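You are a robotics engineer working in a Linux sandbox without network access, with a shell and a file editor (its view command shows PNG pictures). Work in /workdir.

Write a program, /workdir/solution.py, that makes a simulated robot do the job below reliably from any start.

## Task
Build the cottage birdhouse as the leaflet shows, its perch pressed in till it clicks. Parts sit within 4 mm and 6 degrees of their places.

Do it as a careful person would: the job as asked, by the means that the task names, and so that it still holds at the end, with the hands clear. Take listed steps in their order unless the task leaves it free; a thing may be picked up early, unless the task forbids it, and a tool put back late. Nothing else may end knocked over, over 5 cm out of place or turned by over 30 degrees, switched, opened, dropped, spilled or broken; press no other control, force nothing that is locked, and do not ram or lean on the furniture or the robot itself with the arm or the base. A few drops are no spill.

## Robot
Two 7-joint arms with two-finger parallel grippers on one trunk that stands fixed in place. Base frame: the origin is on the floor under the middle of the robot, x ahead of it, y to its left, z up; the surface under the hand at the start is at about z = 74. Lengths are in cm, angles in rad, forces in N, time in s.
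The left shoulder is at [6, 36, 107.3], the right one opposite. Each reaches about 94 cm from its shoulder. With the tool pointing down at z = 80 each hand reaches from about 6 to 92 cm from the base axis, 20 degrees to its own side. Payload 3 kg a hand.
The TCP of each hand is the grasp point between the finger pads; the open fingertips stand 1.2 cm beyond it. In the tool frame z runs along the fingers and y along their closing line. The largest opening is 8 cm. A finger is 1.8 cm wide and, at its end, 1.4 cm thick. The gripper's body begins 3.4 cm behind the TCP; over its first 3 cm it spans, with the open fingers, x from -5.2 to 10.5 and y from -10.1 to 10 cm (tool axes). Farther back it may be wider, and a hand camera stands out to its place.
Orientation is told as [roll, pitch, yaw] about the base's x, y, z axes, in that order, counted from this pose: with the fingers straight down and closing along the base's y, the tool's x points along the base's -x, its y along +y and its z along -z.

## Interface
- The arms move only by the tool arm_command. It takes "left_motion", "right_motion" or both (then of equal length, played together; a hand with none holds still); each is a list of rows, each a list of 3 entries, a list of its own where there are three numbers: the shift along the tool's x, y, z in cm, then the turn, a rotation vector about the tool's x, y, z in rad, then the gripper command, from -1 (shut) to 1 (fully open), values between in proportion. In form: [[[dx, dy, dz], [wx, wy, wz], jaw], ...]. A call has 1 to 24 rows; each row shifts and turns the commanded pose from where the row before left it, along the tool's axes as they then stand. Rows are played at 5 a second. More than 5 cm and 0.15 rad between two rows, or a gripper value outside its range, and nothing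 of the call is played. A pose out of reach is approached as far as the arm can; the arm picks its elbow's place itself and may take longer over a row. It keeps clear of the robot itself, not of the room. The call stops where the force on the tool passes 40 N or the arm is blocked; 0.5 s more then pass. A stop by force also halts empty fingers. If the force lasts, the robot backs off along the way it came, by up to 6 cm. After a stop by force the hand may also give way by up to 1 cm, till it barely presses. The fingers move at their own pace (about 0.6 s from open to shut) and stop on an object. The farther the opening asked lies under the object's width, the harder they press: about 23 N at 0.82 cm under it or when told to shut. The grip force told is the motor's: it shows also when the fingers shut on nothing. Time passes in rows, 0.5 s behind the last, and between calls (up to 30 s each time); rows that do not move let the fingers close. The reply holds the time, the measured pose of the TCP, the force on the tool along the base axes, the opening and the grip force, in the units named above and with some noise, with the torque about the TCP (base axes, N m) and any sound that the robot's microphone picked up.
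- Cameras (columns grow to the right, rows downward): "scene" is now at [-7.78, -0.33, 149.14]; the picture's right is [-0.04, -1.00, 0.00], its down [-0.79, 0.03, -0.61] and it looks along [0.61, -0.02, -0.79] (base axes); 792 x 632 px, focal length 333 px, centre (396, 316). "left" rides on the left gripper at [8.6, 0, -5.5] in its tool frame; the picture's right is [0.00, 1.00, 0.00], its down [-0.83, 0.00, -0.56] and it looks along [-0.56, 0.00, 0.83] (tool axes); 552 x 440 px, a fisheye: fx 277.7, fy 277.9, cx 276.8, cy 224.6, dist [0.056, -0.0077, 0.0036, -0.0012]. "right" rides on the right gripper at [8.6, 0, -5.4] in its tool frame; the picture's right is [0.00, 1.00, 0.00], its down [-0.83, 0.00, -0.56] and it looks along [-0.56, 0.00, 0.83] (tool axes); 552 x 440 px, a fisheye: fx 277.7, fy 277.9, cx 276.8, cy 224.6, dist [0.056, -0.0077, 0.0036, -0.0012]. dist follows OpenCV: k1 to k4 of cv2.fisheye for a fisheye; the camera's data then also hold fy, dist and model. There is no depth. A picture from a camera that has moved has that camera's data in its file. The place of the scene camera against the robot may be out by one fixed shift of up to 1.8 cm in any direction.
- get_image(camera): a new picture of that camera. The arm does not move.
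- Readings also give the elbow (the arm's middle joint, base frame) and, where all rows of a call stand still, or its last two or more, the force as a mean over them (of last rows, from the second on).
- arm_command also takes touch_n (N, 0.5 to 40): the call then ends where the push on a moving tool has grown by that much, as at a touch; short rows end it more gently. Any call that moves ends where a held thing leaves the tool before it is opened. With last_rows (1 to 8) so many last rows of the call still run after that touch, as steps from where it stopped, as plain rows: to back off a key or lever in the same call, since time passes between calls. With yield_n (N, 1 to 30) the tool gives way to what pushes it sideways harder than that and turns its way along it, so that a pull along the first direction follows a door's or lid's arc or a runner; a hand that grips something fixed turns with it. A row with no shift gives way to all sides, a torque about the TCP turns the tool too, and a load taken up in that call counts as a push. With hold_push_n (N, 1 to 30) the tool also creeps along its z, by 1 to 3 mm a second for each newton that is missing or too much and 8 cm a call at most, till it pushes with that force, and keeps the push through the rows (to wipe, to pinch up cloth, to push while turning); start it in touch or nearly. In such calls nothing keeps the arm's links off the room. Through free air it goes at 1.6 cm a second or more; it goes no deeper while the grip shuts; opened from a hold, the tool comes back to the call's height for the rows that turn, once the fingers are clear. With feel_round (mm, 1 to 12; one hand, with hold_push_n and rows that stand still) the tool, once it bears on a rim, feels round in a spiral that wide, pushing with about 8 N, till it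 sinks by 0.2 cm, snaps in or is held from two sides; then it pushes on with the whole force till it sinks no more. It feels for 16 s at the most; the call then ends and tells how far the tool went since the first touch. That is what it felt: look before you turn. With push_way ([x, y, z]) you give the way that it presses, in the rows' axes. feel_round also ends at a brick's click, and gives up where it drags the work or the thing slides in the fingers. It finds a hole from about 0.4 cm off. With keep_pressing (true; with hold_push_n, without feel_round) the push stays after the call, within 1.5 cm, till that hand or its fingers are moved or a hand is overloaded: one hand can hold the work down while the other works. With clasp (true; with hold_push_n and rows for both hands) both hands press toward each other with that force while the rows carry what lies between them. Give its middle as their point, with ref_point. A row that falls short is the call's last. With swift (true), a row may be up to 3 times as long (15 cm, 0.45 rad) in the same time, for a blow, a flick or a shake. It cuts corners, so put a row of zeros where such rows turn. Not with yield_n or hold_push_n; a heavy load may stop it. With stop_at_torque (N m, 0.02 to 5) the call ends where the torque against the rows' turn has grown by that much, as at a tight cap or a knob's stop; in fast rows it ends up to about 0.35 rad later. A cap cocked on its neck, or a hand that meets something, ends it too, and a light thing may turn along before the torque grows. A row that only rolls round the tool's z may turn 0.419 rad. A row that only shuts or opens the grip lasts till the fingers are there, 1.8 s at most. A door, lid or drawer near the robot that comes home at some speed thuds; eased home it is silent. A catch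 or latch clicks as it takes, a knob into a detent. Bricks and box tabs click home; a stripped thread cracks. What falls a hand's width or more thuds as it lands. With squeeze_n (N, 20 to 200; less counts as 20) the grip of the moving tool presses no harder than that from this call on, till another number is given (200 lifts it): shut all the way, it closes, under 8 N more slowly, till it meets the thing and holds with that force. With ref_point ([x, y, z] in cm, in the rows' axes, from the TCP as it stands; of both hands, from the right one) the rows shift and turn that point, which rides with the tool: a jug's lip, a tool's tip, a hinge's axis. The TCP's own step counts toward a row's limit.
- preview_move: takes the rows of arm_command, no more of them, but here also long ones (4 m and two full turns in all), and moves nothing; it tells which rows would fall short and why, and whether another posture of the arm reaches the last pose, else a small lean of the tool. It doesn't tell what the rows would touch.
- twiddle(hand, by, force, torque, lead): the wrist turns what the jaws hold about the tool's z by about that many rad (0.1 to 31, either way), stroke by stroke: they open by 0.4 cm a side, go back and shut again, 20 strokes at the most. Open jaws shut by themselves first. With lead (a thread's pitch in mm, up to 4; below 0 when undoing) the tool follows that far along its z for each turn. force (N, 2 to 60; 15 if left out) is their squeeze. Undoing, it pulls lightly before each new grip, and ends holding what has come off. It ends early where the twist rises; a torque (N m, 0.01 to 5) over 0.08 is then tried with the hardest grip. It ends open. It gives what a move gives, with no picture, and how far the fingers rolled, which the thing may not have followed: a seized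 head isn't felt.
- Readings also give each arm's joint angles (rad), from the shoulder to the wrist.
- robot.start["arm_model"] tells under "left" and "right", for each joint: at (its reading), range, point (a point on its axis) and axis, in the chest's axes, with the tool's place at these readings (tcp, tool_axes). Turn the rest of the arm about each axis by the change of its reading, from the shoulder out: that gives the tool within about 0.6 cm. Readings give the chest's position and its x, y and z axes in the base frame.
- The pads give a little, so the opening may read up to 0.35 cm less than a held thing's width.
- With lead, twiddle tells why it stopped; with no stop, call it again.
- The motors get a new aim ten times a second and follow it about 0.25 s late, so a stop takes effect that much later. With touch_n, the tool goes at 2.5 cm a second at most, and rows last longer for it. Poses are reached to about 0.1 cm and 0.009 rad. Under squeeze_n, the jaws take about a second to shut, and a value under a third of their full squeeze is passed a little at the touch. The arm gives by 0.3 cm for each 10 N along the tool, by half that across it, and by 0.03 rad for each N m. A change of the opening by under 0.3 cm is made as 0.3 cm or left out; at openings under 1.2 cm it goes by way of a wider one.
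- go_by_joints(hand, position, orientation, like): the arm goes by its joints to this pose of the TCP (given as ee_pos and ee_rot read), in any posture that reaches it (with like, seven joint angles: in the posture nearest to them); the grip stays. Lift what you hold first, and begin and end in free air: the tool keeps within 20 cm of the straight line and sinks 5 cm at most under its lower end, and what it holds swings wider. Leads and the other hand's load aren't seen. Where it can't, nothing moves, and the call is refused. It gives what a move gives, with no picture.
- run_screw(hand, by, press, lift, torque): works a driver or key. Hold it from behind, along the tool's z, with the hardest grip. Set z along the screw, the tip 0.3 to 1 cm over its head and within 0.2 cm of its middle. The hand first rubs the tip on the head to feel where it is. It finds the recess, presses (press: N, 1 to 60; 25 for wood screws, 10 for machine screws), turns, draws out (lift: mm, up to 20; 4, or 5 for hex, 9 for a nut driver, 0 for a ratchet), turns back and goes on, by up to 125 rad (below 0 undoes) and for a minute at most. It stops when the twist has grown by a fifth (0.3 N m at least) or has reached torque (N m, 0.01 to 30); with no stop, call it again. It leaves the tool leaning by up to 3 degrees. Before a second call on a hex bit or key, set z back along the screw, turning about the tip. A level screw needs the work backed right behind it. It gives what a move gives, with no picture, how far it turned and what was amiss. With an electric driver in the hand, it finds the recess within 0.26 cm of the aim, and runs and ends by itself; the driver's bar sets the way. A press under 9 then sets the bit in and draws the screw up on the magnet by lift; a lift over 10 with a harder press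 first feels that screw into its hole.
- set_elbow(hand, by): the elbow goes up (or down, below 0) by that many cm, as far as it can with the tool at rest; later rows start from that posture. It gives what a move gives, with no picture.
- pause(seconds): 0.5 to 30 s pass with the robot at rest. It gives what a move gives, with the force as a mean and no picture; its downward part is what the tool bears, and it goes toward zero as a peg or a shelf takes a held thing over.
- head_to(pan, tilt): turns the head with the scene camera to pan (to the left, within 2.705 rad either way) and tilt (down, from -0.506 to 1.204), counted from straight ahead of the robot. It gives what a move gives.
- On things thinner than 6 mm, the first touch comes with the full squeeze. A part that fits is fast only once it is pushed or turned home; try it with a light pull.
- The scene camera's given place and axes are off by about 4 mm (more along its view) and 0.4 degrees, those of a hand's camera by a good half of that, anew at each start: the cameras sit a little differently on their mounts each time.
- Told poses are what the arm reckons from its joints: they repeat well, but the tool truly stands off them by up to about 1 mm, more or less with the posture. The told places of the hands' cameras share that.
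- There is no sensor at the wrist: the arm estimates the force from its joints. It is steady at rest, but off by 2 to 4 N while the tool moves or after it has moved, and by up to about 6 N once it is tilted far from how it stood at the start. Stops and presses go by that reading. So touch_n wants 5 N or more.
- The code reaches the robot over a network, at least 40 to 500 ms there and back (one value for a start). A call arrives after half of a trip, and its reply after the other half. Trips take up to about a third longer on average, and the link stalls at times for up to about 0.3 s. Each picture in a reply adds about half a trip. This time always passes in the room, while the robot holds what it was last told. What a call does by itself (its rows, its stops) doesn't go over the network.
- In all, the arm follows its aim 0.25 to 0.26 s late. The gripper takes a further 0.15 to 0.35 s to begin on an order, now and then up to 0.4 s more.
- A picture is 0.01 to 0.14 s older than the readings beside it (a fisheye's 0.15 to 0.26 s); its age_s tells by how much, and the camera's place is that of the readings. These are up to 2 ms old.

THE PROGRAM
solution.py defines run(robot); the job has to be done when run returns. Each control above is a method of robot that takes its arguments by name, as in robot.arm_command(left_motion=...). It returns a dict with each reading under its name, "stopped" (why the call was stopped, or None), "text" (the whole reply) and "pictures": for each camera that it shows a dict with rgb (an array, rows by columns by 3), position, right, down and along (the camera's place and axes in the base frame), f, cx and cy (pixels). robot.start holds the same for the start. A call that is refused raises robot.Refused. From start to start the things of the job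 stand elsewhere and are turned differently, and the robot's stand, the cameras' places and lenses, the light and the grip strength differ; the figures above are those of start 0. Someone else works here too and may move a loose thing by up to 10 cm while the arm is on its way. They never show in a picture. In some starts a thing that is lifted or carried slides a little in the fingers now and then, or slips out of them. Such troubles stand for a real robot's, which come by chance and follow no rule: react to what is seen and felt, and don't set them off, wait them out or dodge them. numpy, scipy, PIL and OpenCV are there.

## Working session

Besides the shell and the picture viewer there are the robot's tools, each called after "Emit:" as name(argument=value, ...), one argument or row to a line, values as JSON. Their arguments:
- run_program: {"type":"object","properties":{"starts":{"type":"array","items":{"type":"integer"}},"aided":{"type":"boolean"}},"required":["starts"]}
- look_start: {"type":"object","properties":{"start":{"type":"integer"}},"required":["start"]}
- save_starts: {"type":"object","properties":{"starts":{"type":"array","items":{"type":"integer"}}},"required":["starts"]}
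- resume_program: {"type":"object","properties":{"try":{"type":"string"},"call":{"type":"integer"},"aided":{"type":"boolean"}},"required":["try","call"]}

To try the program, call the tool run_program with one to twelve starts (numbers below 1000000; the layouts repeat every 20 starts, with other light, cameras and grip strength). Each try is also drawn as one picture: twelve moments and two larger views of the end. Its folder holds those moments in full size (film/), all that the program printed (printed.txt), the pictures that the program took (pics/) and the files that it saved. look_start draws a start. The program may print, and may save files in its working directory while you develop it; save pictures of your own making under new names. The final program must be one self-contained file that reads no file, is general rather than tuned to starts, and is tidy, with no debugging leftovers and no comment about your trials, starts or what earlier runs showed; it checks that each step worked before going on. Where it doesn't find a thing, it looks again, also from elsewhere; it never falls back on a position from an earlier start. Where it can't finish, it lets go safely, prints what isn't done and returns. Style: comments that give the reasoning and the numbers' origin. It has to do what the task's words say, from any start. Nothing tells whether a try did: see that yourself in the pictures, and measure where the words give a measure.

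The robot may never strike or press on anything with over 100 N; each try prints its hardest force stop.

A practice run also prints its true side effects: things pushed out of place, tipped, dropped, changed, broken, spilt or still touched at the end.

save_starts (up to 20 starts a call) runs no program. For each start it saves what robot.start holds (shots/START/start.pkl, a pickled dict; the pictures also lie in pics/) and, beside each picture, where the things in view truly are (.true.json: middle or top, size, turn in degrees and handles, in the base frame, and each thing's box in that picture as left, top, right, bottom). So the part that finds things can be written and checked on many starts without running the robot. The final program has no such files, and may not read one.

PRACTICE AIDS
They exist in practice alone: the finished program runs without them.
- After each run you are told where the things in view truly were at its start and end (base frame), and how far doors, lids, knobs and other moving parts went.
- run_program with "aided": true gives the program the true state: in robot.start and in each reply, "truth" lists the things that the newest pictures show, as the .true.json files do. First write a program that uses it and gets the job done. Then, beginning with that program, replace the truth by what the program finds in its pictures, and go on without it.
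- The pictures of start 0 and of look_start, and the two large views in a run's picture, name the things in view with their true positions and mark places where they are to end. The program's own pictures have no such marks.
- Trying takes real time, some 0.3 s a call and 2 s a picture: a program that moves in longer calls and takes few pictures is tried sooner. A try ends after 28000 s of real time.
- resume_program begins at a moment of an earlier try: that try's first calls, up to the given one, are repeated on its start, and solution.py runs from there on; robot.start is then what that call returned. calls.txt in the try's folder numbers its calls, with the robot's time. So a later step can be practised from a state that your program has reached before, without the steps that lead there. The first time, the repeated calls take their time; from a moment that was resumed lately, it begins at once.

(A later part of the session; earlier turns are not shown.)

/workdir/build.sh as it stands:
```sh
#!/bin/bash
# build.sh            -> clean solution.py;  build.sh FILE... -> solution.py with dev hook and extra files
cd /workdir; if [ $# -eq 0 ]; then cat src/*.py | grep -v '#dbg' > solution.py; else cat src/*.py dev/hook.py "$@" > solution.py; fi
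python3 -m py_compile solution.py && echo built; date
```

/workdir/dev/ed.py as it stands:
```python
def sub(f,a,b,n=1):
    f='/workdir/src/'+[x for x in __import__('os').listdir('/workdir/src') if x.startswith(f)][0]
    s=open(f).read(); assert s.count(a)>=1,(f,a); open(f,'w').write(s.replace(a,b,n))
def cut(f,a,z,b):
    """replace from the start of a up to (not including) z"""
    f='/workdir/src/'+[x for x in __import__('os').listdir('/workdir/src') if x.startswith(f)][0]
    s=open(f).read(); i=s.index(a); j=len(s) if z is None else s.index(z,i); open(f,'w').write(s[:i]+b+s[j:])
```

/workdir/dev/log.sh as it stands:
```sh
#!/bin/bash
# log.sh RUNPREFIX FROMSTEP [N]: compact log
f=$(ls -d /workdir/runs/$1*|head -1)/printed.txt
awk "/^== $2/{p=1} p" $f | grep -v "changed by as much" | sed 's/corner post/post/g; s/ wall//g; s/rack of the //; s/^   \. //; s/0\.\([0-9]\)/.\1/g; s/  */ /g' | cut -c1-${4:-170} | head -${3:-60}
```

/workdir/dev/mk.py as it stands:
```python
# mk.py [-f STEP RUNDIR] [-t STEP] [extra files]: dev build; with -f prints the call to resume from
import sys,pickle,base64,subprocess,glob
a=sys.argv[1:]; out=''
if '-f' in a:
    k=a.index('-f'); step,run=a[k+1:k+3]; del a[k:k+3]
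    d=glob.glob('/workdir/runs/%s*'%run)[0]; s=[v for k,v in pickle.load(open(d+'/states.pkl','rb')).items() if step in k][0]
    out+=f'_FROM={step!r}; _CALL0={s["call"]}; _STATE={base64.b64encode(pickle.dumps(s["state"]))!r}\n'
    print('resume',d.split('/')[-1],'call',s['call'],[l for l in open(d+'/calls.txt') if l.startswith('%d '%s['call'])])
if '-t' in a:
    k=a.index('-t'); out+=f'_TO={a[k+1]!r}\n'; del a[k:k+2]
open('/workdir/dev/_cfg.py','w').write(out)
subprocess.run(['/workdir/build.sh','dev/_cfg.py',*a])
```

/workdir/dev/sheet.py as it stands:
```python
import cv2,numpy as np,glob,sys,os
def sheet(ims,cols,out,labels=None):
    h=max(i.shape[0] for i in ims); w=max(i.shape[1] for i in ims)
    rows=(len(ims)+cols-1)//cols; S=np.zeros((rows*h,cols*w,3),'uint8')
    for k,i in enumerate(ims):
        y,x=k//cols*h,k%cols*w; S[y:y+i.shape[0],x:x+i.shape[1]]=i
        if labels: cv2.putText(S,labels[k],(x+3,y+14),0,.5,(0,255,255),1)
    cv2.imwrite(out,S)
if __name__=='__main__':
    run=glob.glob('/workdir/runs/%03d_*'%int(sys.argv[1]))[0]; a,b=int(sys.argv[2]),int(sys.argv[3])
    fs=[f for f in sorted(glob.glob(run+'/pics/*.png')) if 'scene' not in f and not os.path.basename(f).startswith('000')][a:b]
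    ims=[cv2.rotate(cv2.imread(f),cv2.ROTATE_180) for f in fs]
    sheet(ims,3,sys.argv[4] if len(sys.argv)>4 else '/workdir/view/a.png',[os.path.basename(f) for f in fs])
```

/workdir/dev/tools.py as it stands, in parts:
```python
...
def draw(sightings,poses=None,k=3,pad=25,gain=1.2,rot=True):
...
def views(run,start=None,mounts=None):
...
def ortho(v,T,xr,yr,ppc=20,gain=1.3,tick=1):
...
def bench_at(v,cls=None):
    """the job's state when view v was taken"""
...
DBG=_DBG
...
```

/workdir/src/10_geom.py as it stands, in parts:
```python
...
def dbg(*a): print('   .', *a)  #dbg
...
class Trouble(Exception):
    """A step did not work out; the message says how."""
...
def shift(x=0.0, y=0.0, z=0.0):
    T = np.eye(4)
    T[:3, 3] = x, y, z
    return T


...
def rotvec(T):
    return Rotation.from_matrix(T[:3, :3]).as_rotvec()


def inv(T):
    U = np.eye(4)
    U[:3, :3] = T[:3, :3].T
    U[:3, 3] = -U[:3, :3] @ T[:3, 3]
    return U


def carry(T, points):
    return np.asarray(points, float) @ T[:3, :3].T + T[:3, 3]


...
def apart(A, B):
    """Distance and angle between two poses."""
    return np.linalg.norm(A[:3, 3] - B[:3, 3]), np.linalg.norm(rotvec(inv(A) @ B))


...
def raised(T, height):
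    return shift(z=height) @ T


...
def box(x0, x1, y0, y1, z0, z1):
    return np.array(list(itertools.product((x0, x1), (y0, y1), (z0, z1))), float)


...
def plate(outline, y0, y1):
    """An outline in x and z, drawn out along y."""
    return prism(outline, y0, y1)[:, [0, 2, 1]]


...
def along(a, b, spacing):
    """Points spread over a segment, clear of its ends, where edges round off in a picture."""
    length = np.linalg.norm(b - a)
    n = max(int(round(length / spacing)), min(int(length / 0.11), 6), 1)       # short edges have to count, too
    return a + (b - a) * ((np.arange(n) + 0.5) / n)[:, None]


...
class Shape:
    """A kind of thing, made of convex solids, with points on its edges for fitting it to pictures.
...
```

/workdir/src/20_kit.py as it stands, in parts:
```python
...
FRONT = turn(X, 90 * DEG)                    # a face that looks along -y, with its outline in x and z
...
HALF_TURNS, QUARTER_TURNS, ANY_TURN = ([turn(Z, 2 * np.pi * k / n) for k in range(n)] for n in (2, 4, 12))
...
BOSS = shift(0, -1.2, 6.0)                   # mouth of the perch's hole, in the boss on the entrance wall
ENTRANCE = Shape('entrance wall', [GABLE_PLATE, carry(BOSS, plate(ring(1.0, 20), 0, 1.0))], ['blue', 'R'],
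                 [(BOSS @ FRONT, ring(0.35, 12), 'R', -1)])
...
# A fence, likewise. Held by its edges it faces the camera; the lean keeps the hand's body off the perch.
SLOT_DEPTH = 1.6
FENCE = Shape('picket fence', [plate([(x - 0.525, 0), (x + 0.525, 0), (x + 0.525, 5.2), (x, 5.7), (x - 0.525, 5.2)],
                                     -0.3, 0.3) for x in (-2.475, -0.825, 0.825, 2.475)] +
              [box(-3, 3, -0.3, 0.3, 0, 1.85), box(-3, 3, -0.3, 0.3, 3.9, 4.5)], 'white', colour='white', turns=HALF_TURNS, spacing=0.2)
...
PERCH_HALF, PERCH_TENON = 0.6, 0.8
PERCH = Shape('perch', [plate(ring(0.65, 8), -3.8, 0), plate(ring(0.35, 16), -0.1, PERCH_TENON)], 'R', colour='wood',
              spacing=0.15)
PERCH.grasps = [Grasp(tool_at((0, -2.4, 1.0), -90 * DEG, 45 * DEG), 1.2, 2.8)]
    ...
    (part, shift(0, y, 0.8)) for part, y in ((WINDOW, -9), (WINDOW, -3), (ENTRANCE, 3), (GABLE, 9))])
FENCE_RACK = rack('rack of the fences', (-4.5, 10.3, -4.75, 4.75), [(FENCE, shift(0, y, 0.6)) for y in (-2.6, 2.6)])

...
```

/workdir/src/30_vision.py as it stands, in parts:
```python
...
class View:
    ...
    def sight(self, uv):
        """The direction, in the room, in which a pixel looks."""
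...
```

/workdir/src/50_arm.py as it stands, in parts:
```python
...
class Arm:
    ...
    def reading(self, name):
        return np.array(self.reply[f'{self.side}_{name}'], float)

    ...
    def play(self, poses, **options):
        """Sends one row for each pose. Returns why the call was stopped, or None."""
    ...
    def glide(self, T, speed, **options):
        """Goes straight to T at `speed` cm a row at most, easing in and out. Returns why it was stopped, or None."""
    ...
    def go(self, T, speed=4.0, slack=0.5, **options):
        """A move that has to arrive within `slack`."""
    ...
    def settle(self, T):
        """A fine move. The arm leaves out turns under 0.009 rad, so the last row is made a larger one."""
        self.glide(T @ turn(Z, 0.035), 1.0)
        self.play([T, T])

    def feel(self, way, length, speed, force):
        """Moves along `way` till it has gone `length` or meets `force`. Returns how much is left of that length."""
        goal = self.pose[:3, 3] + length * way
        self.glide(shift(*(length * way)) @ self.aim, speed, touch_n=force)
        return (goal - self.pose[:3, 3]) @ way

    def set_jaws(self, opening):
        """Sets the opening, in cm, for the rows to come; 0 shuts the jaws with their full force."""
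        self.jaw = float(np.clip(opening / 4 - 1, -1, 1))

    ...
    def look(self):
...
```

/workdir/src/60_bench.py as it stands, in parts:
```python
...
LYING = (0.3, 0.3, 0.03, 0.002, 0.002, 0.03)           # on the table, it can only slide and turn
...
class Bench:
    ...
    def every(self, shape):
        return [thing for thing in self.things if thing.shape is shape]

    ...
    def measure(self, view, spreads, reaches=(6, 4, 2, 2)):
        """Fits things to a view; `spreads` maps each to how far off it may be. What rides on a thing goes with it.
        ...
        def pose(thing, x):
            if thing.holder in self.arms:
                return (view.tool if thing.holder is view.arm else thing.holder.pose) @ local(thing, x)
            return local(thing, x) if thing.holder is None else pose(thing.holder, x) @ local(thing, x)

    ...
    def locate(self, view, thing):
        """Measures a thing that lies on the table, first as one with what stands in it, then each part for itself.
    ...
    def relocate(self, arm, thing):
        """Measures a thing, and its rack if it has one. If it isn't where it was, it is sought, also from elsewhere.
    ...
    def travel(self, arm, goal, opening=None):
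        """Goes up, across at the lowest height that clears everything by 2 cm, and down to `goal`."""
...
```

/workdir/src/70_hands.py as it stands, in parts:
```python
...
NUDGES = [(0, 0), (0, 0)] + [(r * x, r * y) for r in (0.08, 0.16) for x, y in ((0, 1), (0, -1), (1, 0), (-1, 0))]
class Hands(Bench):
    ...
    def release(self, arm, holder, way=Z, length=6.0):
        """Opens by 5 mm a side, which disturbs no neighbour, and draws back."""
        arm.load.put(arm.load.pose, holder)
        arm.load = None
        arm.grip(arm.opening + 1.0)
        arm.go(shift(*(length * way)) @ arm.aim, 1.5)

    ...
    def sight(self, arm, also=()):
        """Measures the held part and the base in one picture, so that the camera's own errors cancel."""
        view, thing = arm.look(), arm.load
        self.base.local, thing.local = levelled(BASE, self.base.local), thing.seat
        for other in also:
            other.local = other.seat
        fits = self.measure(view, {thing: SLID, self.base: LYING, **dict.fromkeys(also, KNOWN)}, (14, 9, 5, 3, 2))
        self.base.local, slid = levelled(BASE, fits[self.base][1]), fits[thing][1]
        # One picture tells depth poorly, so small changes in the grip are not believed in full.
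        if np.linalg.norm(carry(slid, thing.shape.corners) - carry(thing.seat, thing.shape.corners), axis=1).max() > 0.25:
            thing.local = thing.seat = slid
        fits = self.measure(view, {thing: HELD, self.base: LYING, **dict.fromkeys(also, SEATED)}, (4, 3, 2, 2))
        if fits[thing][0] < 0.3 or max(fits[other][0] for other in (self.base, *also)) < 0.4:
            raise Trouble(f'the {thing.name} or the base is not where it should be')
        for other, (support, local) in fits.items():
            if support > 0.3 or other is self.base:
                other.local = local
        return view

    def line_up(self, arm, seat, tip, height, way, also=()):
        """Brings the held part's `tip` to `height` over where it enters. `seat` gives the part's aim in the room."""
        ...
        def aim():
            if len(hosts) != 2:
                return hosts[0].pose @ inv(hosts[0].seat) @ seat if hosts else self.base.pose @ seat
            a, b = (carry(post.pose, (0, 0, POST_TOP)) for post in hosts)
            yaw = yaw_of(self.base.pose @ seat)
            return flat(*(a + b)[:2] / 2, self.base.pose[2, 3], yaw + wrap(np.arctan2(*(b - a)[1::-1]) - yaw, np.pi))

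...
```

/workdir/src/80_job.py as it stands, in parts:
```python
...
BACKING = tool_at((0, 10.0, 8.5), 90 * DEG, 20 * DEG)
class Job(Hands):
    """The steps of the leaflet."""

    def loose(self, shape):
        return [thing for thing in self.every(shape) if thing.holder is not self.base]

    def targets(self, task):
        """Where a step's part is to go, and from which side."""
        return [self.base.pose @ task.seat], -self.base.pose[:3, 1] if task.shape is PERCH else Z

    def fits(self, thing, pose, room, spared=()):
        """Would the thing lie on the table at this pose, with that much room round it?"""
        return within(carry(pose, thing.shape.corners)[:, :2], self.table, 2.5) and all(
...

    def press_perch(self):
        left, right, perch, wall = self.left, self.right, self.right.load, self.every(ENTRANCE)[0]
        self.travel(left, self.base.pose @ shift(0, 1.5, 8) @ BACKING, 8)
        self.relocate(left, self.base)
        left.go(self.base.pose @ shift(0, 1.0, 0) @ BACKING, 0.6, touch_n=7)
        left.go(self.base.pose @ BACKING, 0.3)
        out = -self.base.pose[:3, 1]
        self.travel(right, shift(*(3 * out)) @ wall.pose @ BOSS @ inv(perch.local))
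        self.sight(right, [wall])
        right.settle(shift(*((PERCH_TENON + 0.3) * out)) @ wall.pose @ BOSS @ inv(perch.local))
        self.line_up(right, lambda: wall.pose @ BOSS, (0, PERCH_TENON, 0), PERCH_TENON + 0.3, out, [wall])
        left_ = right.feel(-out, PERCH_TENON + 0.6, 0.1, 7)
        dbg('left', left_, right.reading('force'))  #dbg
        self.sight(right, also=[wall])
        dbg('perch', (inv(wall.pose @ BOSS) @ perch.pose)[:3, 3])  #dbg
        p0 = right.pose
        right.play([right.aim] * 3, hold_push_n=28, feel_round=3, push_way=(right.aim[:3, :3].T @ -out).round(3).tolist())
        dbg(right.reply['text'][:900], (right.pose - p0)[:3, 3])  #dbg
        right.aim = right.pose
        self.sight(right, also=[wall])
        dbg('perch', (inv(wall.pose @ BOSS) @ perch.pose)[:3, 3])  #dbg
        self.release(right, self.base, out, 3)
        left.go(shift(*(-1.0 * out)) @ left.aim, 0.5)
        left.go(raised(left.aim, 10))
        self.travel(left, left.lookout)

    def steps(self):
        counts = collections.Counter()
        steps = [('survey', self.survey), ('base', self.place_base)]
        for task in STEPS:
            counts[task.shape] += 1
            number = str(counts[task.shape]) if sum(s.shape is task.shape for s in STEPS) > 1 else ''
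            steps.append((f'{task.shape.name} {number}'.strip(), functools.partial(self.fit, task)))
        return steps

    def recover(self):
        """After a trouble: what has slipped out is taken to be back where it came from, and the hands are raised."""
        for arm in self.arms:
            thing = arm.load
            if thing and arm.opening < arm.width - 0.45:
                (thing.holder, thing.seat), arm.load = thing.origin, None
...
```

View /workdir/view/a.png

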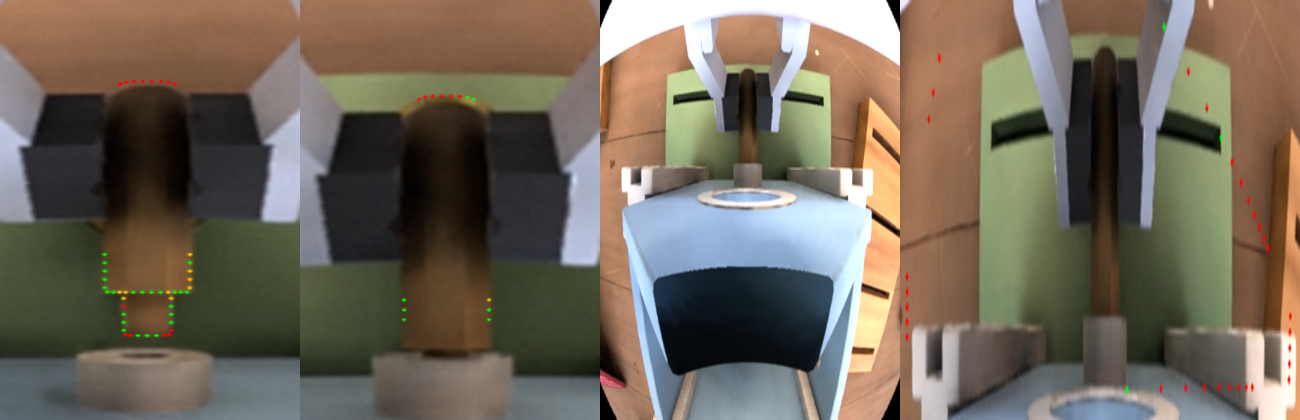

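```bash
cd /workdir
python3 - <<'E'
exec(open('dev/ed.py').read())
sub('20',"PERCH_TENON)], 'R', colour='wood',\n              spacing=0.15)","PERCH_TENON)], 'R warm',\n              colour='wood', spacing=0.15)")
sub('70',"fits[thing][0] < 0.3 or","fits[thing][0] < 0.25 or")
sub('50',"    def set_jaws(self","""    def feel_round(self, way, force):
        \"\"\"Lets the robot push along `way` and feel for a hole in a spiral, 4 mm wide.\"\"\"
        self.play([self.aim] * 3, hold_push_n=force, feel_round=4, push_way=(way @ self.aim[:3, :3]).round(3).tolist())
        self.aim = self.pose

    def heard(self, *sounds):
        return any(line.startswith('heard') and sound in line for line in self.reply['text'].split('\\n') for sound in sounds)

    def set_jaws(self""")
cut('80',"    def press_perch","    def steps(",'''    def press_perch(self):
        """The house slides at 8 N and the perch takes up to 25 N, so the left hand stands behind the house."""
        left, right, wall = self.left, self.right, self.every(ENTRANCE)[0]
        self.travel(left, self.base.pose @ shift(0, 1.5, 8) @ BACKING, 8)
        if not self.relocate(left, self.base):
            raise Trouble('the house has been moved')
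        out = -self.base.pose[:3, 1]
        try:
            left.go(self.base.pose @ shift(0, 1.0, 0) @ BACKING, 0.6, touch_n=7)
            left.go(self.base.pose @ BACKING, 0.3)
            self.enter_boss(right, wall, out)
            # Steps of 2 mm add about 5 N each. The robot would stop by itself at 40 N.
            rest = right.reading('force') @ out - 7
            for _ in range(14):
                if right.heard('snap', 'click') or right.reading('force') @ out - rest > 32:
                    break
                right.glide(shift(*(-0.2 * out)) @ right.aim, 0.2)
                dbg('press', right.pose[:3, 3], right.reading('force'), left.reading('force'), right.opening)  #dbg
            if not right.heard('snap', 'click'):
                right.feel_round(-out, 30)
            self.clicked = right.heard('snap', 'click')
            # It is let go where it is: any pull on a perch that is fast would take the wall along.
            right.glide(shift(*(0.3 * out)) @ right.pose, 0.2)
            self.release(right, self.base, out, 3)
        finally:
            left.glide(shift(*(-1.0 * out)) @ left.aim, 0.5)
            left.glide(raised(left.aim, 12), 2.0)

    def enter_boss(self, arm, wall, out):
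        """Brings the perch's tenon into its hole, as far as it goes with a light push."""
        perch, start = arm.load, PERCH_TENON + 0.3
        self.travel(arm, shift(*(3 * out)) @ wall.pose @ BOSS @ inv(perch.local))
        self.sight(arm, [wall])
        arm.settle(shift(*(start * out)) @ wall.pose @ BOSS @ inv(perch.local))
        for attempt, (x, z) in enumerate(NUDGES[1:]):
            self.line_up(arm, lambda: wall.pose @ BOSS @ shift(x, 0, z), (0, PERCH_TENON, 0), start, out, [wall])
            before = arm.aim
            if arm.feel(-out, start + 0.3, 0.1, 7) > 0.6 and attempt % 3 == 2:
                arm.feel_round(-out, 9)
            if arm.heard('snap', 'click'):
                return
            # The house may have slid, so the picture has to tell how far the tenon is in.
            self.base.local = self.measure(arm.look(), {self.base: LYING}, (12, 8, 5, 3, 2))[self.base][1]
            dbg('perch', (inv(wall.pose @ BOSS) @ perch.pose)[:3, 3], arm.reading('force'))  #dbg
            if (inv(wall.pose @ BOSS) @ perch.pose)[1, 3] > -0.4:
                return
            arm.glide(before, 0.4)
        arm.go(shift(*(2 * out)) @ arm.aim, 1.0)
        raise Trouble('the perch does not find its hole')

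''')
sub('80','''    """The steps of the leaflet."""
''','''    """The steps of the leaflet."""

    clicked = False                          # whether the perch was heard to click
''')
E
python3 dev/mk.py -f perch 020_start43
```

```text
built
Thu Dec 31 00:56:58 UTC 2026
resume 020_start43 call 482 ['482 729.6 s pause\n']
```

Emit:
resume_program(
  try="020_start43",
  call=482,
  aided=true,
)

```text
start 43: the program ran to its end; ended at 1113 s after 267 calls; force stops 0; side effects: none; picture: runs/022_start43/film.png
truly, at the start (base frame, cm): birdhouse base middle [61.3, -14.0, 75.1], turned 91.0 degrees; nest plug middle [52.1, -34.3, 75.5], turned -153.0 degrees; seed cake middle [54.2, -54.2, 75.5], turned 38.0 degrees; corner post middle [46.3, 34.1, 80.8], turned -107.0 degrees; corner post middle [51.9, 32.4, 80.8], turned -107.0 degrees; corner post middle [57.4, 30.7, 80.8], turned -107.0 degrees; corner post middle [63.0, 29.0, 80.8], turned -107.0 degrees; window wall middle [46.9, 15.5, 80.3], turned -104.0 degrees; window wall middle [52.8, 14.0, 80.3], turned -104.0 degrees; entrance wall middle [58.1, 12.7, 82.9], turned -104.0 degrees; gable wall middle [64.1, 11.2, 82.9], turned -104.0 degrees; picket fence middle [38.0, -33.7, 77.4], turned -89.0 degrees; picket fence middle [43.2, -33.7, 77.4], turned -89.0 degrees; birdhouse roof middle [69.2, -41.6, 79.0], turned -162.0 degrees; carved finch middle [43.9, -3.1, 74.9], turned -100.0 degrees; perch middle [39.7, -13.0, 74.6], turned -79.0 degrees
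truly, at the end (base frame, cm): birdhouse base middle [51.8, -6.0, 75.1], turned -90.0 degrees; nest plug middle [54.4, -6.1, 76.3], turned -81.0 degrees; seed cake middle [44.2, -6.0, 76.3], turned 102.0 degrees; corner post middle [49.3, -0.5, 80.8], turned 180.0 degrees; corner post middle [49.3, -11.5, 80.8], turned 180.0 degrees; corner post middle [59.3, -0.5, 80.8], turned 178.0 degrees; corner post middle [59.4, -11.5, 80.8], turned -179.0 degrees; window wall middle [54.4, -11.5, 81.7], turned -180.0 degrees; window wall middle [54.3, -0.5, 81.7], turned 0.0 degrees; entrance wall middle [48.8, -6.0, 84.3], turned -90.0 degrees; gable wall middle [59.3, -6.0, 84.3], turned -90.0 degrees; picket fence middle [43.5, -12.0, 77.6], turned 90.0 degrees; picket fence middle [43.5, 0.0, 77.6], turned -90.0 degrees; birdhouse roof middle [54.3, -6.0, 90.0], turned 90.0 degrees; carved finch middle [54.3, -5.6, 96.4], turned -90.0 degrees; perch middle [46.6, -6.0, 82.2], turned -90.0 degrees
it 38 | roof 0.73 -0.02 0.03 -0.01 r 2 1 -3 | base 1.00 0.00 -0.00 -0.00 r 0 0 0
   . line_up [0.022 0.067 0.092] [ 0.003 -0.009  0.003]
   . left 0.03 [-2.   1.4  1.2]
   . rel [ 0.015 -0.077 -0.072]
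   . fit 39 | base 1.00 -0.04 0.02 0.02 r -2 1 -1
   . fit 39 | base 1.00 0.00 0.00 -0.03 r -1 0 1 | roof 0.81 0.03 -0.00 -0.03 r 0 -3 -2 | window wall 0.00 0.00 0.00 0.00 r 0 0 0 | window wall 0.00 0.00 0.00 0.00 r 0 0 0 | entrance wall 0.00 0.00 0.00 0.00 r 0 0 0 | gable wall 0.00 0.00 0.00 0.00 r 0 0 0 | corner post 0.00 0.00 0.00 0.00 r 0 0 0 | corner post 0.00 0.00 0.00 0.00 r 0 0 0 | corner post 0.00 0.00 0.00 0.00 r 0 0 0 | corner post 0.00 0.00 0.00 0.00 r 0 0 0 | nest plug 0.00 0.00 0.00 0.00 r 0 0 0
== finch call 716 clock 1009.5 1052.9 cpu 14
   . fit 40 | finch 0.80 -0.02 0.02 -0.00 r 0 0 0
   . fit 40 | finch 0.39 0.01 -0.01 -0.00 r 0 0 -1
   . fit 40 | finch 0.38 0.03 0.00 0.00 r 0 0 13
   . fit 40 | finch 0.52 -0.01 -0.01 -0.00 r 0 0 11
   . width finch 4.74 [-2.2  1.7  1.1] 33.0
   . fit 41 | finch 0.64 -0.01 0.01 0.08 r -1 20 0 | base 0.00 0.04 0.04 -0.05 r -1 0 -5
   . fit 41 | finch 0.65 0.05 0.01 0.04 r -2 1 1 | base 0.00 0.03 0.02 -0.03 r 0 0 0 | roof 0.77 -0.00 0.00 -0.03 r -1 -1 0
   . fit 42 | finch 0.69 0.01 0.02 0.06 r -1 19 0 | base 0.00 -0.13 0.05 -0.05 r 1 1 0
   . fit 42 | finch 0.66 0.05 0.01 0.03 r -1 1 0 | base 0.00 0.01 -0.02 -0.03 r 0 0 0 | roof 0.84 0.00 0.00 -0.03 r -1 1 0
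   . line_up [-0.188  0.012  0.15 ] [ 0.007 -0.001 -0.002]
   . fit 43 | finch 0.68 -0.02 0.01 0.08 r -2 9 1 | base 0.00 -0.02 0.01 -0.06 r 1 2 0
   . fit 43 | finch 0.65 0.04 0.01 0.03 r -1 1 1 | base 0.00 0.01 -0.02 -0.03 r 0 0 0 | roof 0.86 0.00 0.00 -0.03 r -1 1 0
   . line_up [-0.011  0.008  0.019] [ 0.008 -0.001 -0.002]
   . left 0.14 [-0.5  1.5  3. ]
   . rel [ 0.028 -0.006 -0.014]
   . fit 44 | base 0.00 0.07 -0.10 -0.05 r -2 0 5
   . fit 44 | base 0.00 -0.09 -0.02 -0.02 r 0 0 4 | roof 0.83 -0.01 0.00 -0.01 r 0 -2 -9 | window wall 0.00 0.00 0.00 0.00 r 0 0 0 | window wall 0.00 0.00 0.00 0.00 r 0 0 0 | entrance wall 0.00 0.00 0.00 0.00 r 0 0 0 | gable wall 0.00 0.00 0.00 0.00 r 0 0 0 | corner post 0.00 0.00 0.00 0.00 r 0 0 0 | corner post 0.00 0.00 0.00 0.00 r 0 0 0 | corner post 0.00 0.00 0.00 0.00 r 0 0 0 | corner post 0.00 0.00 0.00 0.00 r 0 0 0 | picket fence 0.00 0.00 0.00 0.00 r 0 0 0 | picket fence 0.00 0.00 0.00 0.00 r 0 0 0 | seed cake 0.00 0.00 0.00 0.00 r 0 0 0 | nest plug 0.00 0.00 0.00 0.00 r 0 0 0 | perch 0.00 0.00 0.00 0.00 r 0 0 0
```

```bash
cd /workdir; cat > dev/sum.sh <<'E'
#!/bin/bash
# sum.sh RUNPREFIX: one line a step
for d in /workdir/runs/$1*; do echo "# $(basename $d)"; grep -v " fit \|line_up\|changed by as much\| rel \| calib\| width \| press " $d/printed.txt | sed 's/^   \. //; s/ call \([0-9]*\) clock.*/ @\1/; s/\(left [-0-9.]*\) \[.*/\1/; s/corner post/post/g; s/ wall//g; s/  */ /g; s/arm_command stopped: //; s/; the commanded pose is now the measured one//' | cut -c1-${2:-130} | tr '\n' ';' | sed 's/==/|/g'; echo; done
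E
chmod +x dev/sum.sh; dev/sum.sh 022; dev/log.sh 022 perch 200 120 | grep "press\|^perch\|rel\|^line_up\|^=="
```

```text
# 022_start43
| perch @482;perch [-0.045 0.042 -0.029] [-8.5 1.6 0.5];call 519 None | ['heard: snap'];| picket fence 1 @526;left 1.69;left 1.64;left 1.64;left 1.6;left 1.7;left 1.64;left 1.67;left 0.28;| picket fence 2 @605;call 619 stopped in row 4 (right hand): the held thing left the tool | [];the picket fence has slipped out of the fingers;picket fence 2: the picket fence is not in its place;| picket fence 2 @622;left 1.66;left 1.66;left 1.47;left 1.61;left 1.72;left 1.66;left 0.28;| roof @687;left 0.03;| finch @716;left 0.14;
== perch call 482 clock 729.6 729.6 cpu 0
line_up [ .26 -.094 .025] [0. .004 .002]
perch [-.045 .042 -.029] [-8.5 1.6 .5]
press [45.77 -5.88 83.17] [-1.8 .9 1.2] [0. 1.1 .7] 1.1
press [45.89 -5.9 83.17] [-12.9 -.1 2.6] [0. 1.1 .7] 1.1
== picket fence 1 call 526 clock 802.2 803.3 cpu 3
line_up [ .242 -.04 .029] [-0. -.001 -.006]
line_up [ .036 -.033 -.06 ] [-0. -0. -.007]
line_up [-.1 .009 .075] [-.003 -0. -.006]
line_up [-.064 .02 -.012] [-.002 -0. -.004]
line_up [ .169 -.005 -.021] [-.002 -.002 -.006]
line_up [ .021 -.009 -.031] [-.001 -.001 -.005]
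line_up [-.08 .09 -.074] [-.001 -.001 -.006]
line_up [-.011 -.148 .064] [-0. -.001 -.006]
line_up [-.182 .052 .004] [-.001 -.001 -.007]
line_up [-.025 .037 -.015] [-.001 -.001 -.011]
line_up [ .269 -.035 .007] [-.001 -.001 -.011]
line_up [ .127 -.019 .027] [-.001 -.001 -.006]
rel [-.031 -.217 .193]
== picket fence 2 call 605 clock 811.9 902.4 cpu 7
== picket fence 2 call 622 clock 905.8 928.0 cpu 8
line_up [ .007 -.007 -.007] [-.003 -.001 .004]
line_up [-.053 -.006 -.026] [ 0. -.002 .008]
line_up [.106 .013 .026] [ 0. -.002 -.001]
line_up [-.202 .047 -.093] [ .004 .005 -.006]
line_up [-.031 -.093 .022] [.004 .004 .004]
line_up [ .084 -.084 -.079] [.004 .004 .002]
line_up [-.031 .187 .021] [.004 .004 .003]
line_up [.035 .014 .029] [.002 .004 .003]
line_up [ .151 -.113 .043] [.003 .004 .002]
line_up [ .022 .042 -.01 ] [ .003 .004 -.002]
rel [-.046 .176 .19 ]
== roof call 687 clock 929.0 1005.8 cpu 11
line_up [.022 .067 .092] [ .003 -.009 .003]
rel [ .015 -.077 -.072]
== finch call 716 clock 1009.5 1052.9 cpu 14
line_up [-.188 .012 .15 ] [ .007 -.001 -.002]
line_up [-.011 .008 .019] [ .008 -.001 -.002]
rel [ .028 -.006 -.014]
```

View /workdir/runs/022_start43/film.png

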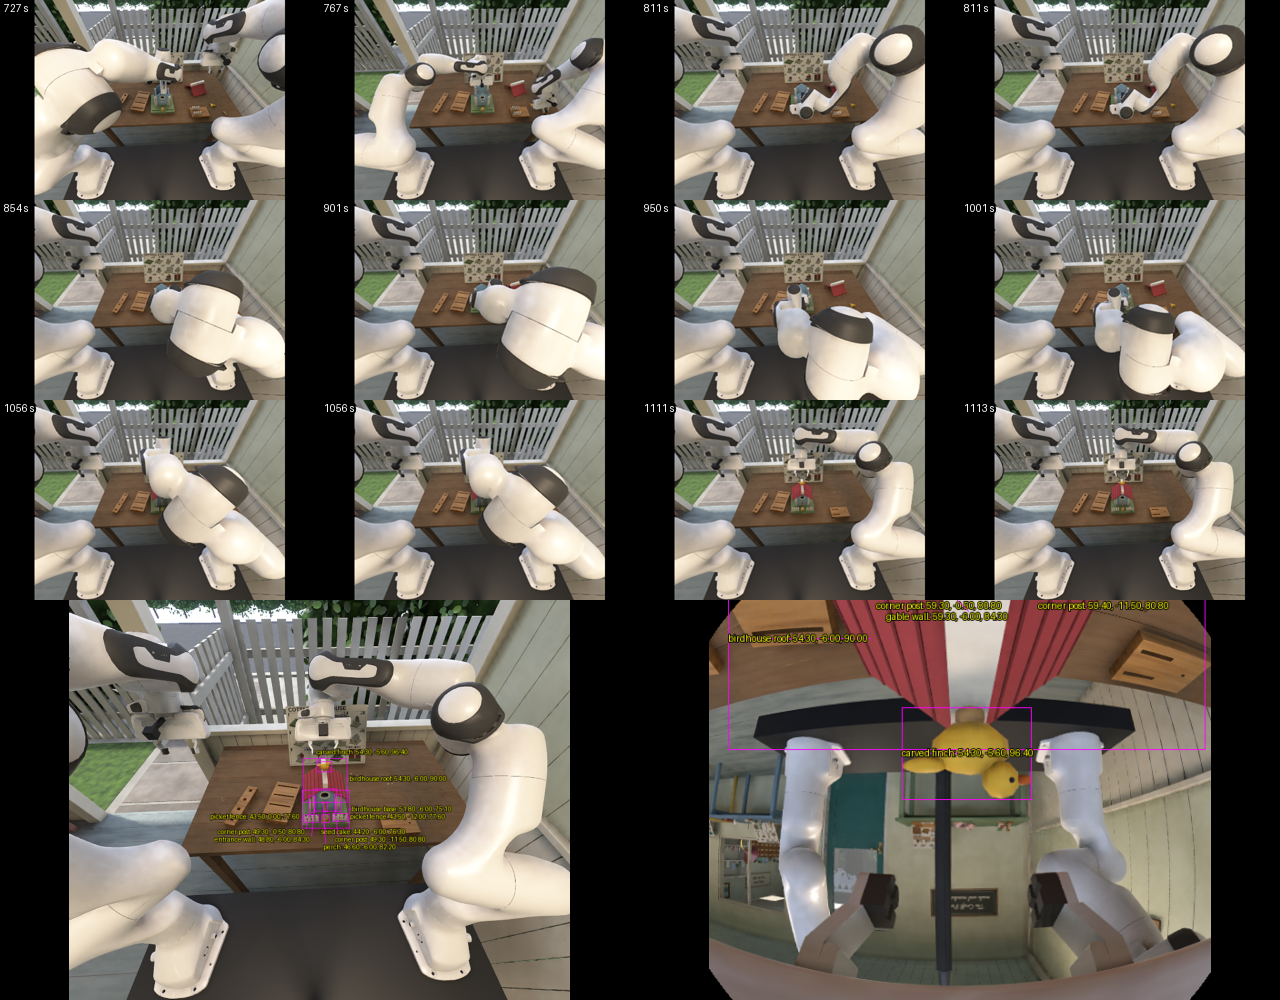

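```bash
cd /workdir && dev/log.sh 022 "picket fence 1" 14 200; sed -n '/^61[4-9] /p' runs/022_start43/calls.txt; cat > /tmp/a.py <<'E'
exec(open('dev/tools.py').read())
vs=views(22,43); ims=[]
print([(v.n,v.log['call']) for v in vs if 525<v.log['call']<630])
for i in (6,8):
    v=vs[i]; b=bench_at(v)
    if b.right.load: p=b.right.load; b.measure(v,{p:(.3,.3,.3,.05,.1,.05),b.base:LYING},(8,6,4,2,2))
    else: b.locate(v,b.every(FENCE_RACK)[0])
    S,P,_,_=DBG['align']
    ims.append(cv2.resize(draw(S,P,k=600,pad=10,gain=1.2),(600,500)))
cv2.imwrite('view/a.png',np.hstack(ims))
E
python3 /tmp/a.py
```

```text
== picket fence 1 call 526 clock 802.2 803.3 cpu 3
fit 6 | fences .28 .18 .05 -.04 r 0 0 3
fit 6 | fences .09 .16 .05 -.05 r 1 0 0
fit 6 | fences .94 .07 -.30 -.02 r -3 0 0 | picket fence .73 -.26 -.01 -.00 r 15 -6 -1 | picket fence .64 -.25 -.02 -.01 r 13 -5 -1
width picket fence 5.96 [0. .8 2.2] 33.3
fit 7 | picket fence .70 .00 -.00 -.09 r 2 -54 -3 | base 1.00 -.04 -.04 -.01 r 0 0 0
fit 7 | picket fence .70 .00 -.00 -.00 r 0 0 0 | base 1.00 -.00 -.00 -.01 r 0 0 0
fit 8 | picket fence .64 .04 -.00 .02 r -2 -12 0 | base .87 -.00 .03 -.02 r 0 0 0
fit 8 | picket fence .68 .01 -.00 .00 r 0 0 1 | base .87 .00 -.00 -.02 r 0 0 0
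line_up [ .242 -.04 .029] [-0. -.001 -.006]
fit 9 | picket fence .64 .03 -.00 .03 r -2 -14 0 | base .92 .01 -.00 -.01 r 0 0 0
fit 9 | picket fence .69 .01 -.00 .01 r 0 0 1 | base .92 -.00 -.00 -.01 r 0 0 0
line_up [ .036 -.033 -.06 ] [-0. -0. -.007]
left 1.69 [-2.4 1.7 .8]
614 912.5 s arm_command
615 913.5 s arm_command
616 916.6 s arm_command
617 918.4 s arm_command
618 920.6 s arm_command
619 922.3 s arm_command
[(5, 526), (6, 538), (7, 549), (8, 553), (9, 556), (10, 561), (11, 566), (12, 571), (13, 574), (14, 578), (15, 583), (16, 588), (17, 591), (18, 596), (19, 599), (20, 605), (21, 613), (22, 621), (23, 629)]
   . fit 6 | rack of the fences 0.28 0.18 0.05 -0.04 r 0 0 3
   . fit 6 | rack of the fences 0.09 0.16 0.05 -0.05 r 1 0 0
   . fit 6 | rack of the fences 0.94 0.07 -0.30 -0.02 r -3 0 0 | picket fence 0.73 -0.26 -0.01 -0.00 r 15 -6 -1 | picket fence 0.64 -0.25 -0.02 -0.01 r 13 -5 -1
   . fit 8 | picket fence 0.64 0.03 -0.01 0.03 r -8 -13 -2 | base 0.87 -0.00 0.03 -0.02 r 0 0 0
```

View /workdir/view/a.png

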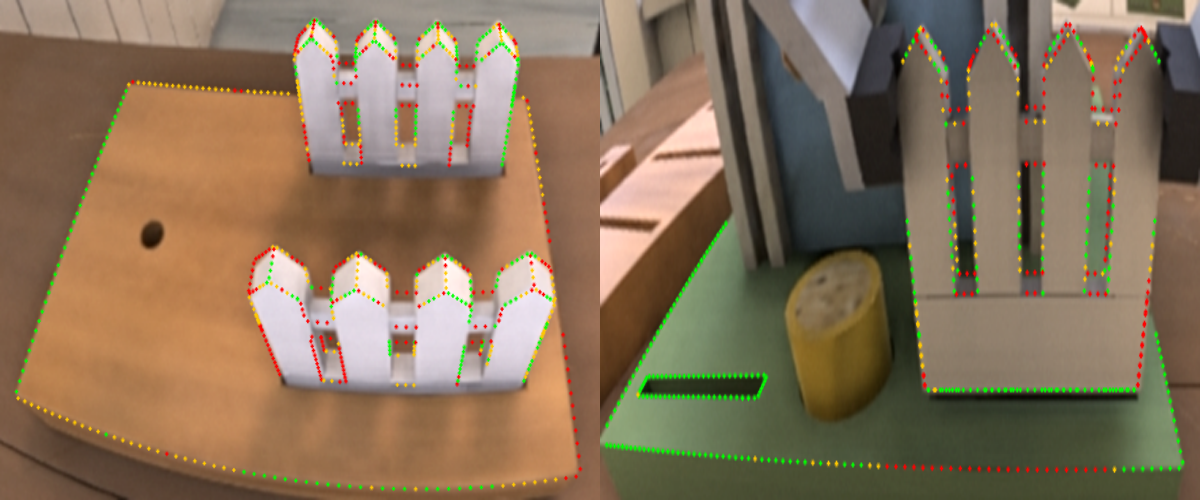

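```bash
cd /workdir && dev/log.sh 022 "picket fence 2 call 622" 9 200;  cat > /tmp/a.py <<'E'
exec(open('dev/tools.py').read())
vs=views(22,43); ims=[]
for i in (7,19,24):
    v=vs[i]; b=bench_at(v); p=b.right.load
    g=inv(FENCE.grasps[0].tool); 
    print(i,'seat vs nominal',(inv(g)@p.seat)[:3,3],rotvec(inv(g)@p.seat))
    T=v.tool@g
    side=np.sign(carry(inv(T),v.pose[:3,3])[1]); print(side,carry(inv(T),v.pose[:3,3]))
    ims.append(ortho(v,T@shift(0,.3*side,0)@FRONT,(-3.6,3.6),(-.6,6.4),ppc=60,gain=1.3))
cv2.imwrite('view/a.png',np.hstack(ims))
E
python3 /tmp/a.py
```

```text
== picket fence 2 call 622 clock 905.8 928.0 cpu 8
fit 23 | fences .52 -.02 .23 -.03 r 0 0 0
fit 23 | fences .24 .00 .12 -.01 r 0 0 -1
fit 23 | fences 1.00 .01 -.25 -.01 r -1 0 0 | picket fence .62 -.19 .01 .00 r 0 -7 1
width picket fence 5.96 [-2.1 1.5 2.5] 32.5
fit 24 | picket fence .65 -.05 -.00 -.01 r 0 -42 0 | base .90 .25 .05 -.01 r 0 0 0
fit 24 | picket fence .65 .00 -.00 -.00 r 0 0 0 | base .91 .00 -.00 -.01 r 0 0 0
fit 25 | picket fence .64 .07 -.00 -.02 r 0 -19 5 | base .91 -.01 .02 .01 r 0 0 0
fit 25 | picket fence .69 -.00 -.00 -.01 r 0 0 5 | base .92 -.00 -.00 .01 r 0 0 0
7 seat vs nominal [0. 0. 0.] [-0.    -0.    -3.142]
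-1.0 [ 0.15  -9.983  7.148]
19 seat vs nominal [0.019 0.237 0.092] [ 0.006  0.085 -3.138]
-1.0 [ 0.15  -9.983  7.148]
24 seat vs nominal [-0.  0.  0.] [ 0.  0. -0.]
-1.0 [ 0.15  -9.983  7.148]
```

View /workdir/view/a.png

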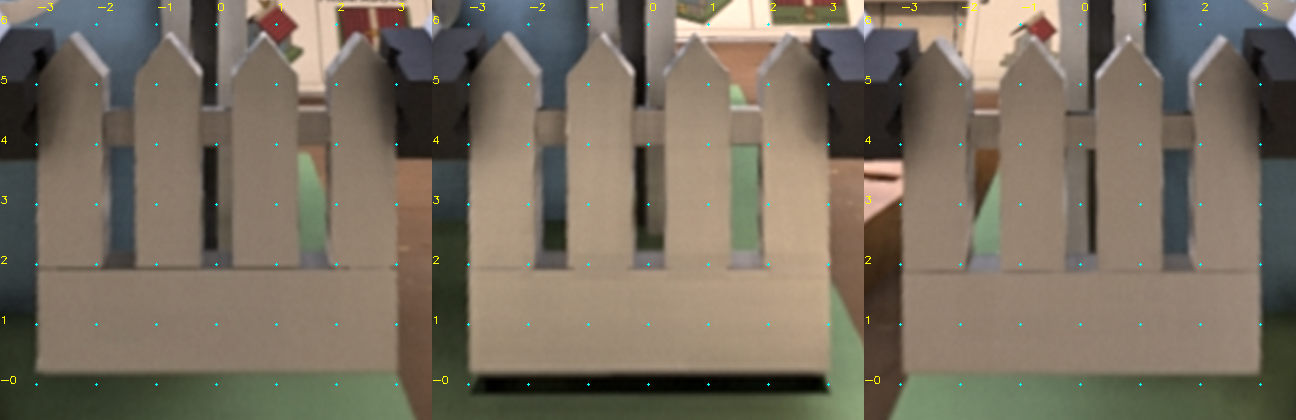

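```bash
cd /workdir && python3 - <<'E'
exec(open('dev/ed.py').read())
cut('20',"SLOT_DEPTH = 1.6","FENCE.grasps","""SLOT_DEPTH = 1.4
PICKET = np.array([(-0.525, 1.8), (0.525, 1.8), (0.525, 5.1), (0, 5.7), (-0.525, 5.1)])
FENCE = Shape('picket fence', [plate(PICKET + (x, 0), -0.3, 0.3) for x in (-2.475, -0.825, 0.825, 2.475)] + [
    np.vstack([box(-3, 3, -0.3, 0.3, 0.1, 1.85), box(-3, 3, -0.2, 0.2, 0, 0.1)])], 'white', colour='white',
    turns=HALF_TURNS, extras=[box(-2.9, 2.9, -0.15, 0.15, 3.8, 4.5)], spacing=0.2)
""")
sub('20',"(-4.5, 10.3, -4.75, 4.75)","(-4.3, 10.55, -4.75, 4.75)")
E
cat > /tmp/a.py <<'E'
exec(open('dev/tools.py').read())
vs=views(22,43); ims=[]
for i in (7,9,19,24,26):
    v=vs[i]; b=bench_at(v); p=b.right.load; g=inv(FENCE.grasps[0].tool)
    p.local=p.seat=min((g@T for T in HALF_TURNS),key=lambda T:apart(T,p.seat)[1])
    b.sight(b.right)
for i in (6,21): b=bench_at(vs[i]); b.locate(vs[i],b.every(FENCE_RACK)[0])
vs=views(20,43)
for i in (84,85,86): b=bench_at(vs[i]); b.locate(vs[i],b.every(FENCE_RACK)[0])
E
python3 /tmp/a.py | sed 's/picket //g; s/rack of the//'
```

```text
   . fit 7 | fence 0.78 -0.09 -0.00 -0.05 r 2 -15 -2 | base 1.00 -0.04 -0.04 -0.01 r 0 0 0
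   . fit 7 | fence 0.80 -0.12 -0.00 -0.04 r 2 -4 0 | base 1.00 -0.00 -0.00 -0.01 r 0 0 0
   . fit 9 | fence 0.80 -0.07 -0.01 -0.05 r 0 -18 0 | base 0.92 0.01 -0.00 -0.01 r 0 0 0
   . fit 9 | fence 0.82 -0.11 -0.01 -0.04 r 1 -4 0 | base 0.92 -0.00 -0.00 -0.01 r 0 0 0
   . fit 19 | fence 0.79 -0.06 -0.01 -0.05 r 0 -19 -1 | base 0.89 0.03 0.06 -0.01 r 0 0 4
   . fit 19 | fence 0.80 -0.10 -0.01 -0.04 r 0 -3 0 | base 0.89 0.00 -0.00 -0.01 r 0 0 0
   . fit 24 | fence 0.74 -0.10 -0.01 0.03 r 1 -15 0 | base 0.90 0.25 0.05 -0.01 r 0 0 0
   . fit 24 | fence 0.66 -0.08 -0.00 -0.01 r 2 -3 -2 | base 0.91 0.00 -0.00 -0.01 r 0 0 0
   . fit 26 | fence 0.79 -0.09 -0.00 0.03 r 1 -14 0 | base 0.94 0.02 0.04 -0.00 r 0 0 6
   . fit 26 | fence 0.77 -0.08 0.00 -0.02 r 1 -3 0 | base 0.94 0.00 0.00 -0.00 r 0 0 0
   . fit 6 |  fences 0.52 0.17 0.05 -0.04 r 0 -1 2
   . fit 6 |  fences 0.05 0.14 0.05 -0.05 r 0 0 0
   . fit 6 |  fences 0.98 0.07 -0.12 -0.05 r -1 0 0 | fence 0.83 -0.11 -0.02 -0.00 r 21 -1 0 | fence 0.79 -0.09 -0.03 -0.01 r 14 -2 1
   . fit 21 |  fences 0.60 -0.14 0.19 0.01 r -1 0 0
   . fit 21 |  fences 0.28 -0.17 0.12 -0.01 r 0 0 0
   . fit 21 |  fences 1.00 -0.04 -0.12 -0.04 r 0 0 -1 | fence 0.79 -0.11 0.01 -0.00 r -13 -2 0
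   . fit 84 |  fences 0.54 -0.02 0.03 -0.02 r 1 0 0
   . fit 84 |  fences 0.12 0.05 0.03 -0.02 r 0 0 3
   . fit 84 |  fences 0.64 -0.06 0.00 -0.01 r 0 0 8 | fence 0.82 -0.01 0.02 0.01 r -36 0 0 | fence 0.95 0.01 0.01 0.00 r -24 0 0
   . fit 85 |  fences 0.33 0.11 -0.02 -0.03 r 0 0 -4
   . fit 85 |  fences 0.15 0.15 0.02 -0.02 r 0 0 0
   . fit 85 |  fences 0.94 -0.05 -0.17 -0.00 r 0 1 5 | fence 0.79 -0.11 0.01 0.01 r -5 -3 -7 | fence 0.67 -0.13 -0.00 0.01 r -2 -3 -6
   . fit 86 |  fences 0.69 0.15 0.01 -0.00 r 0 0 3
   . fit 86 |  fences 0.28 0.13 0.02 -0.01 r 0 0 2
   . fit 86 |  fences 1.00 -0.07 -0.10 -0.02 r 0 0 0 | fence 0.94 -0.08 0.02 -0.00 r -12 -2 0 | fence 0.83 -0.09 0.02 -0.00 r -10 -1 0
```

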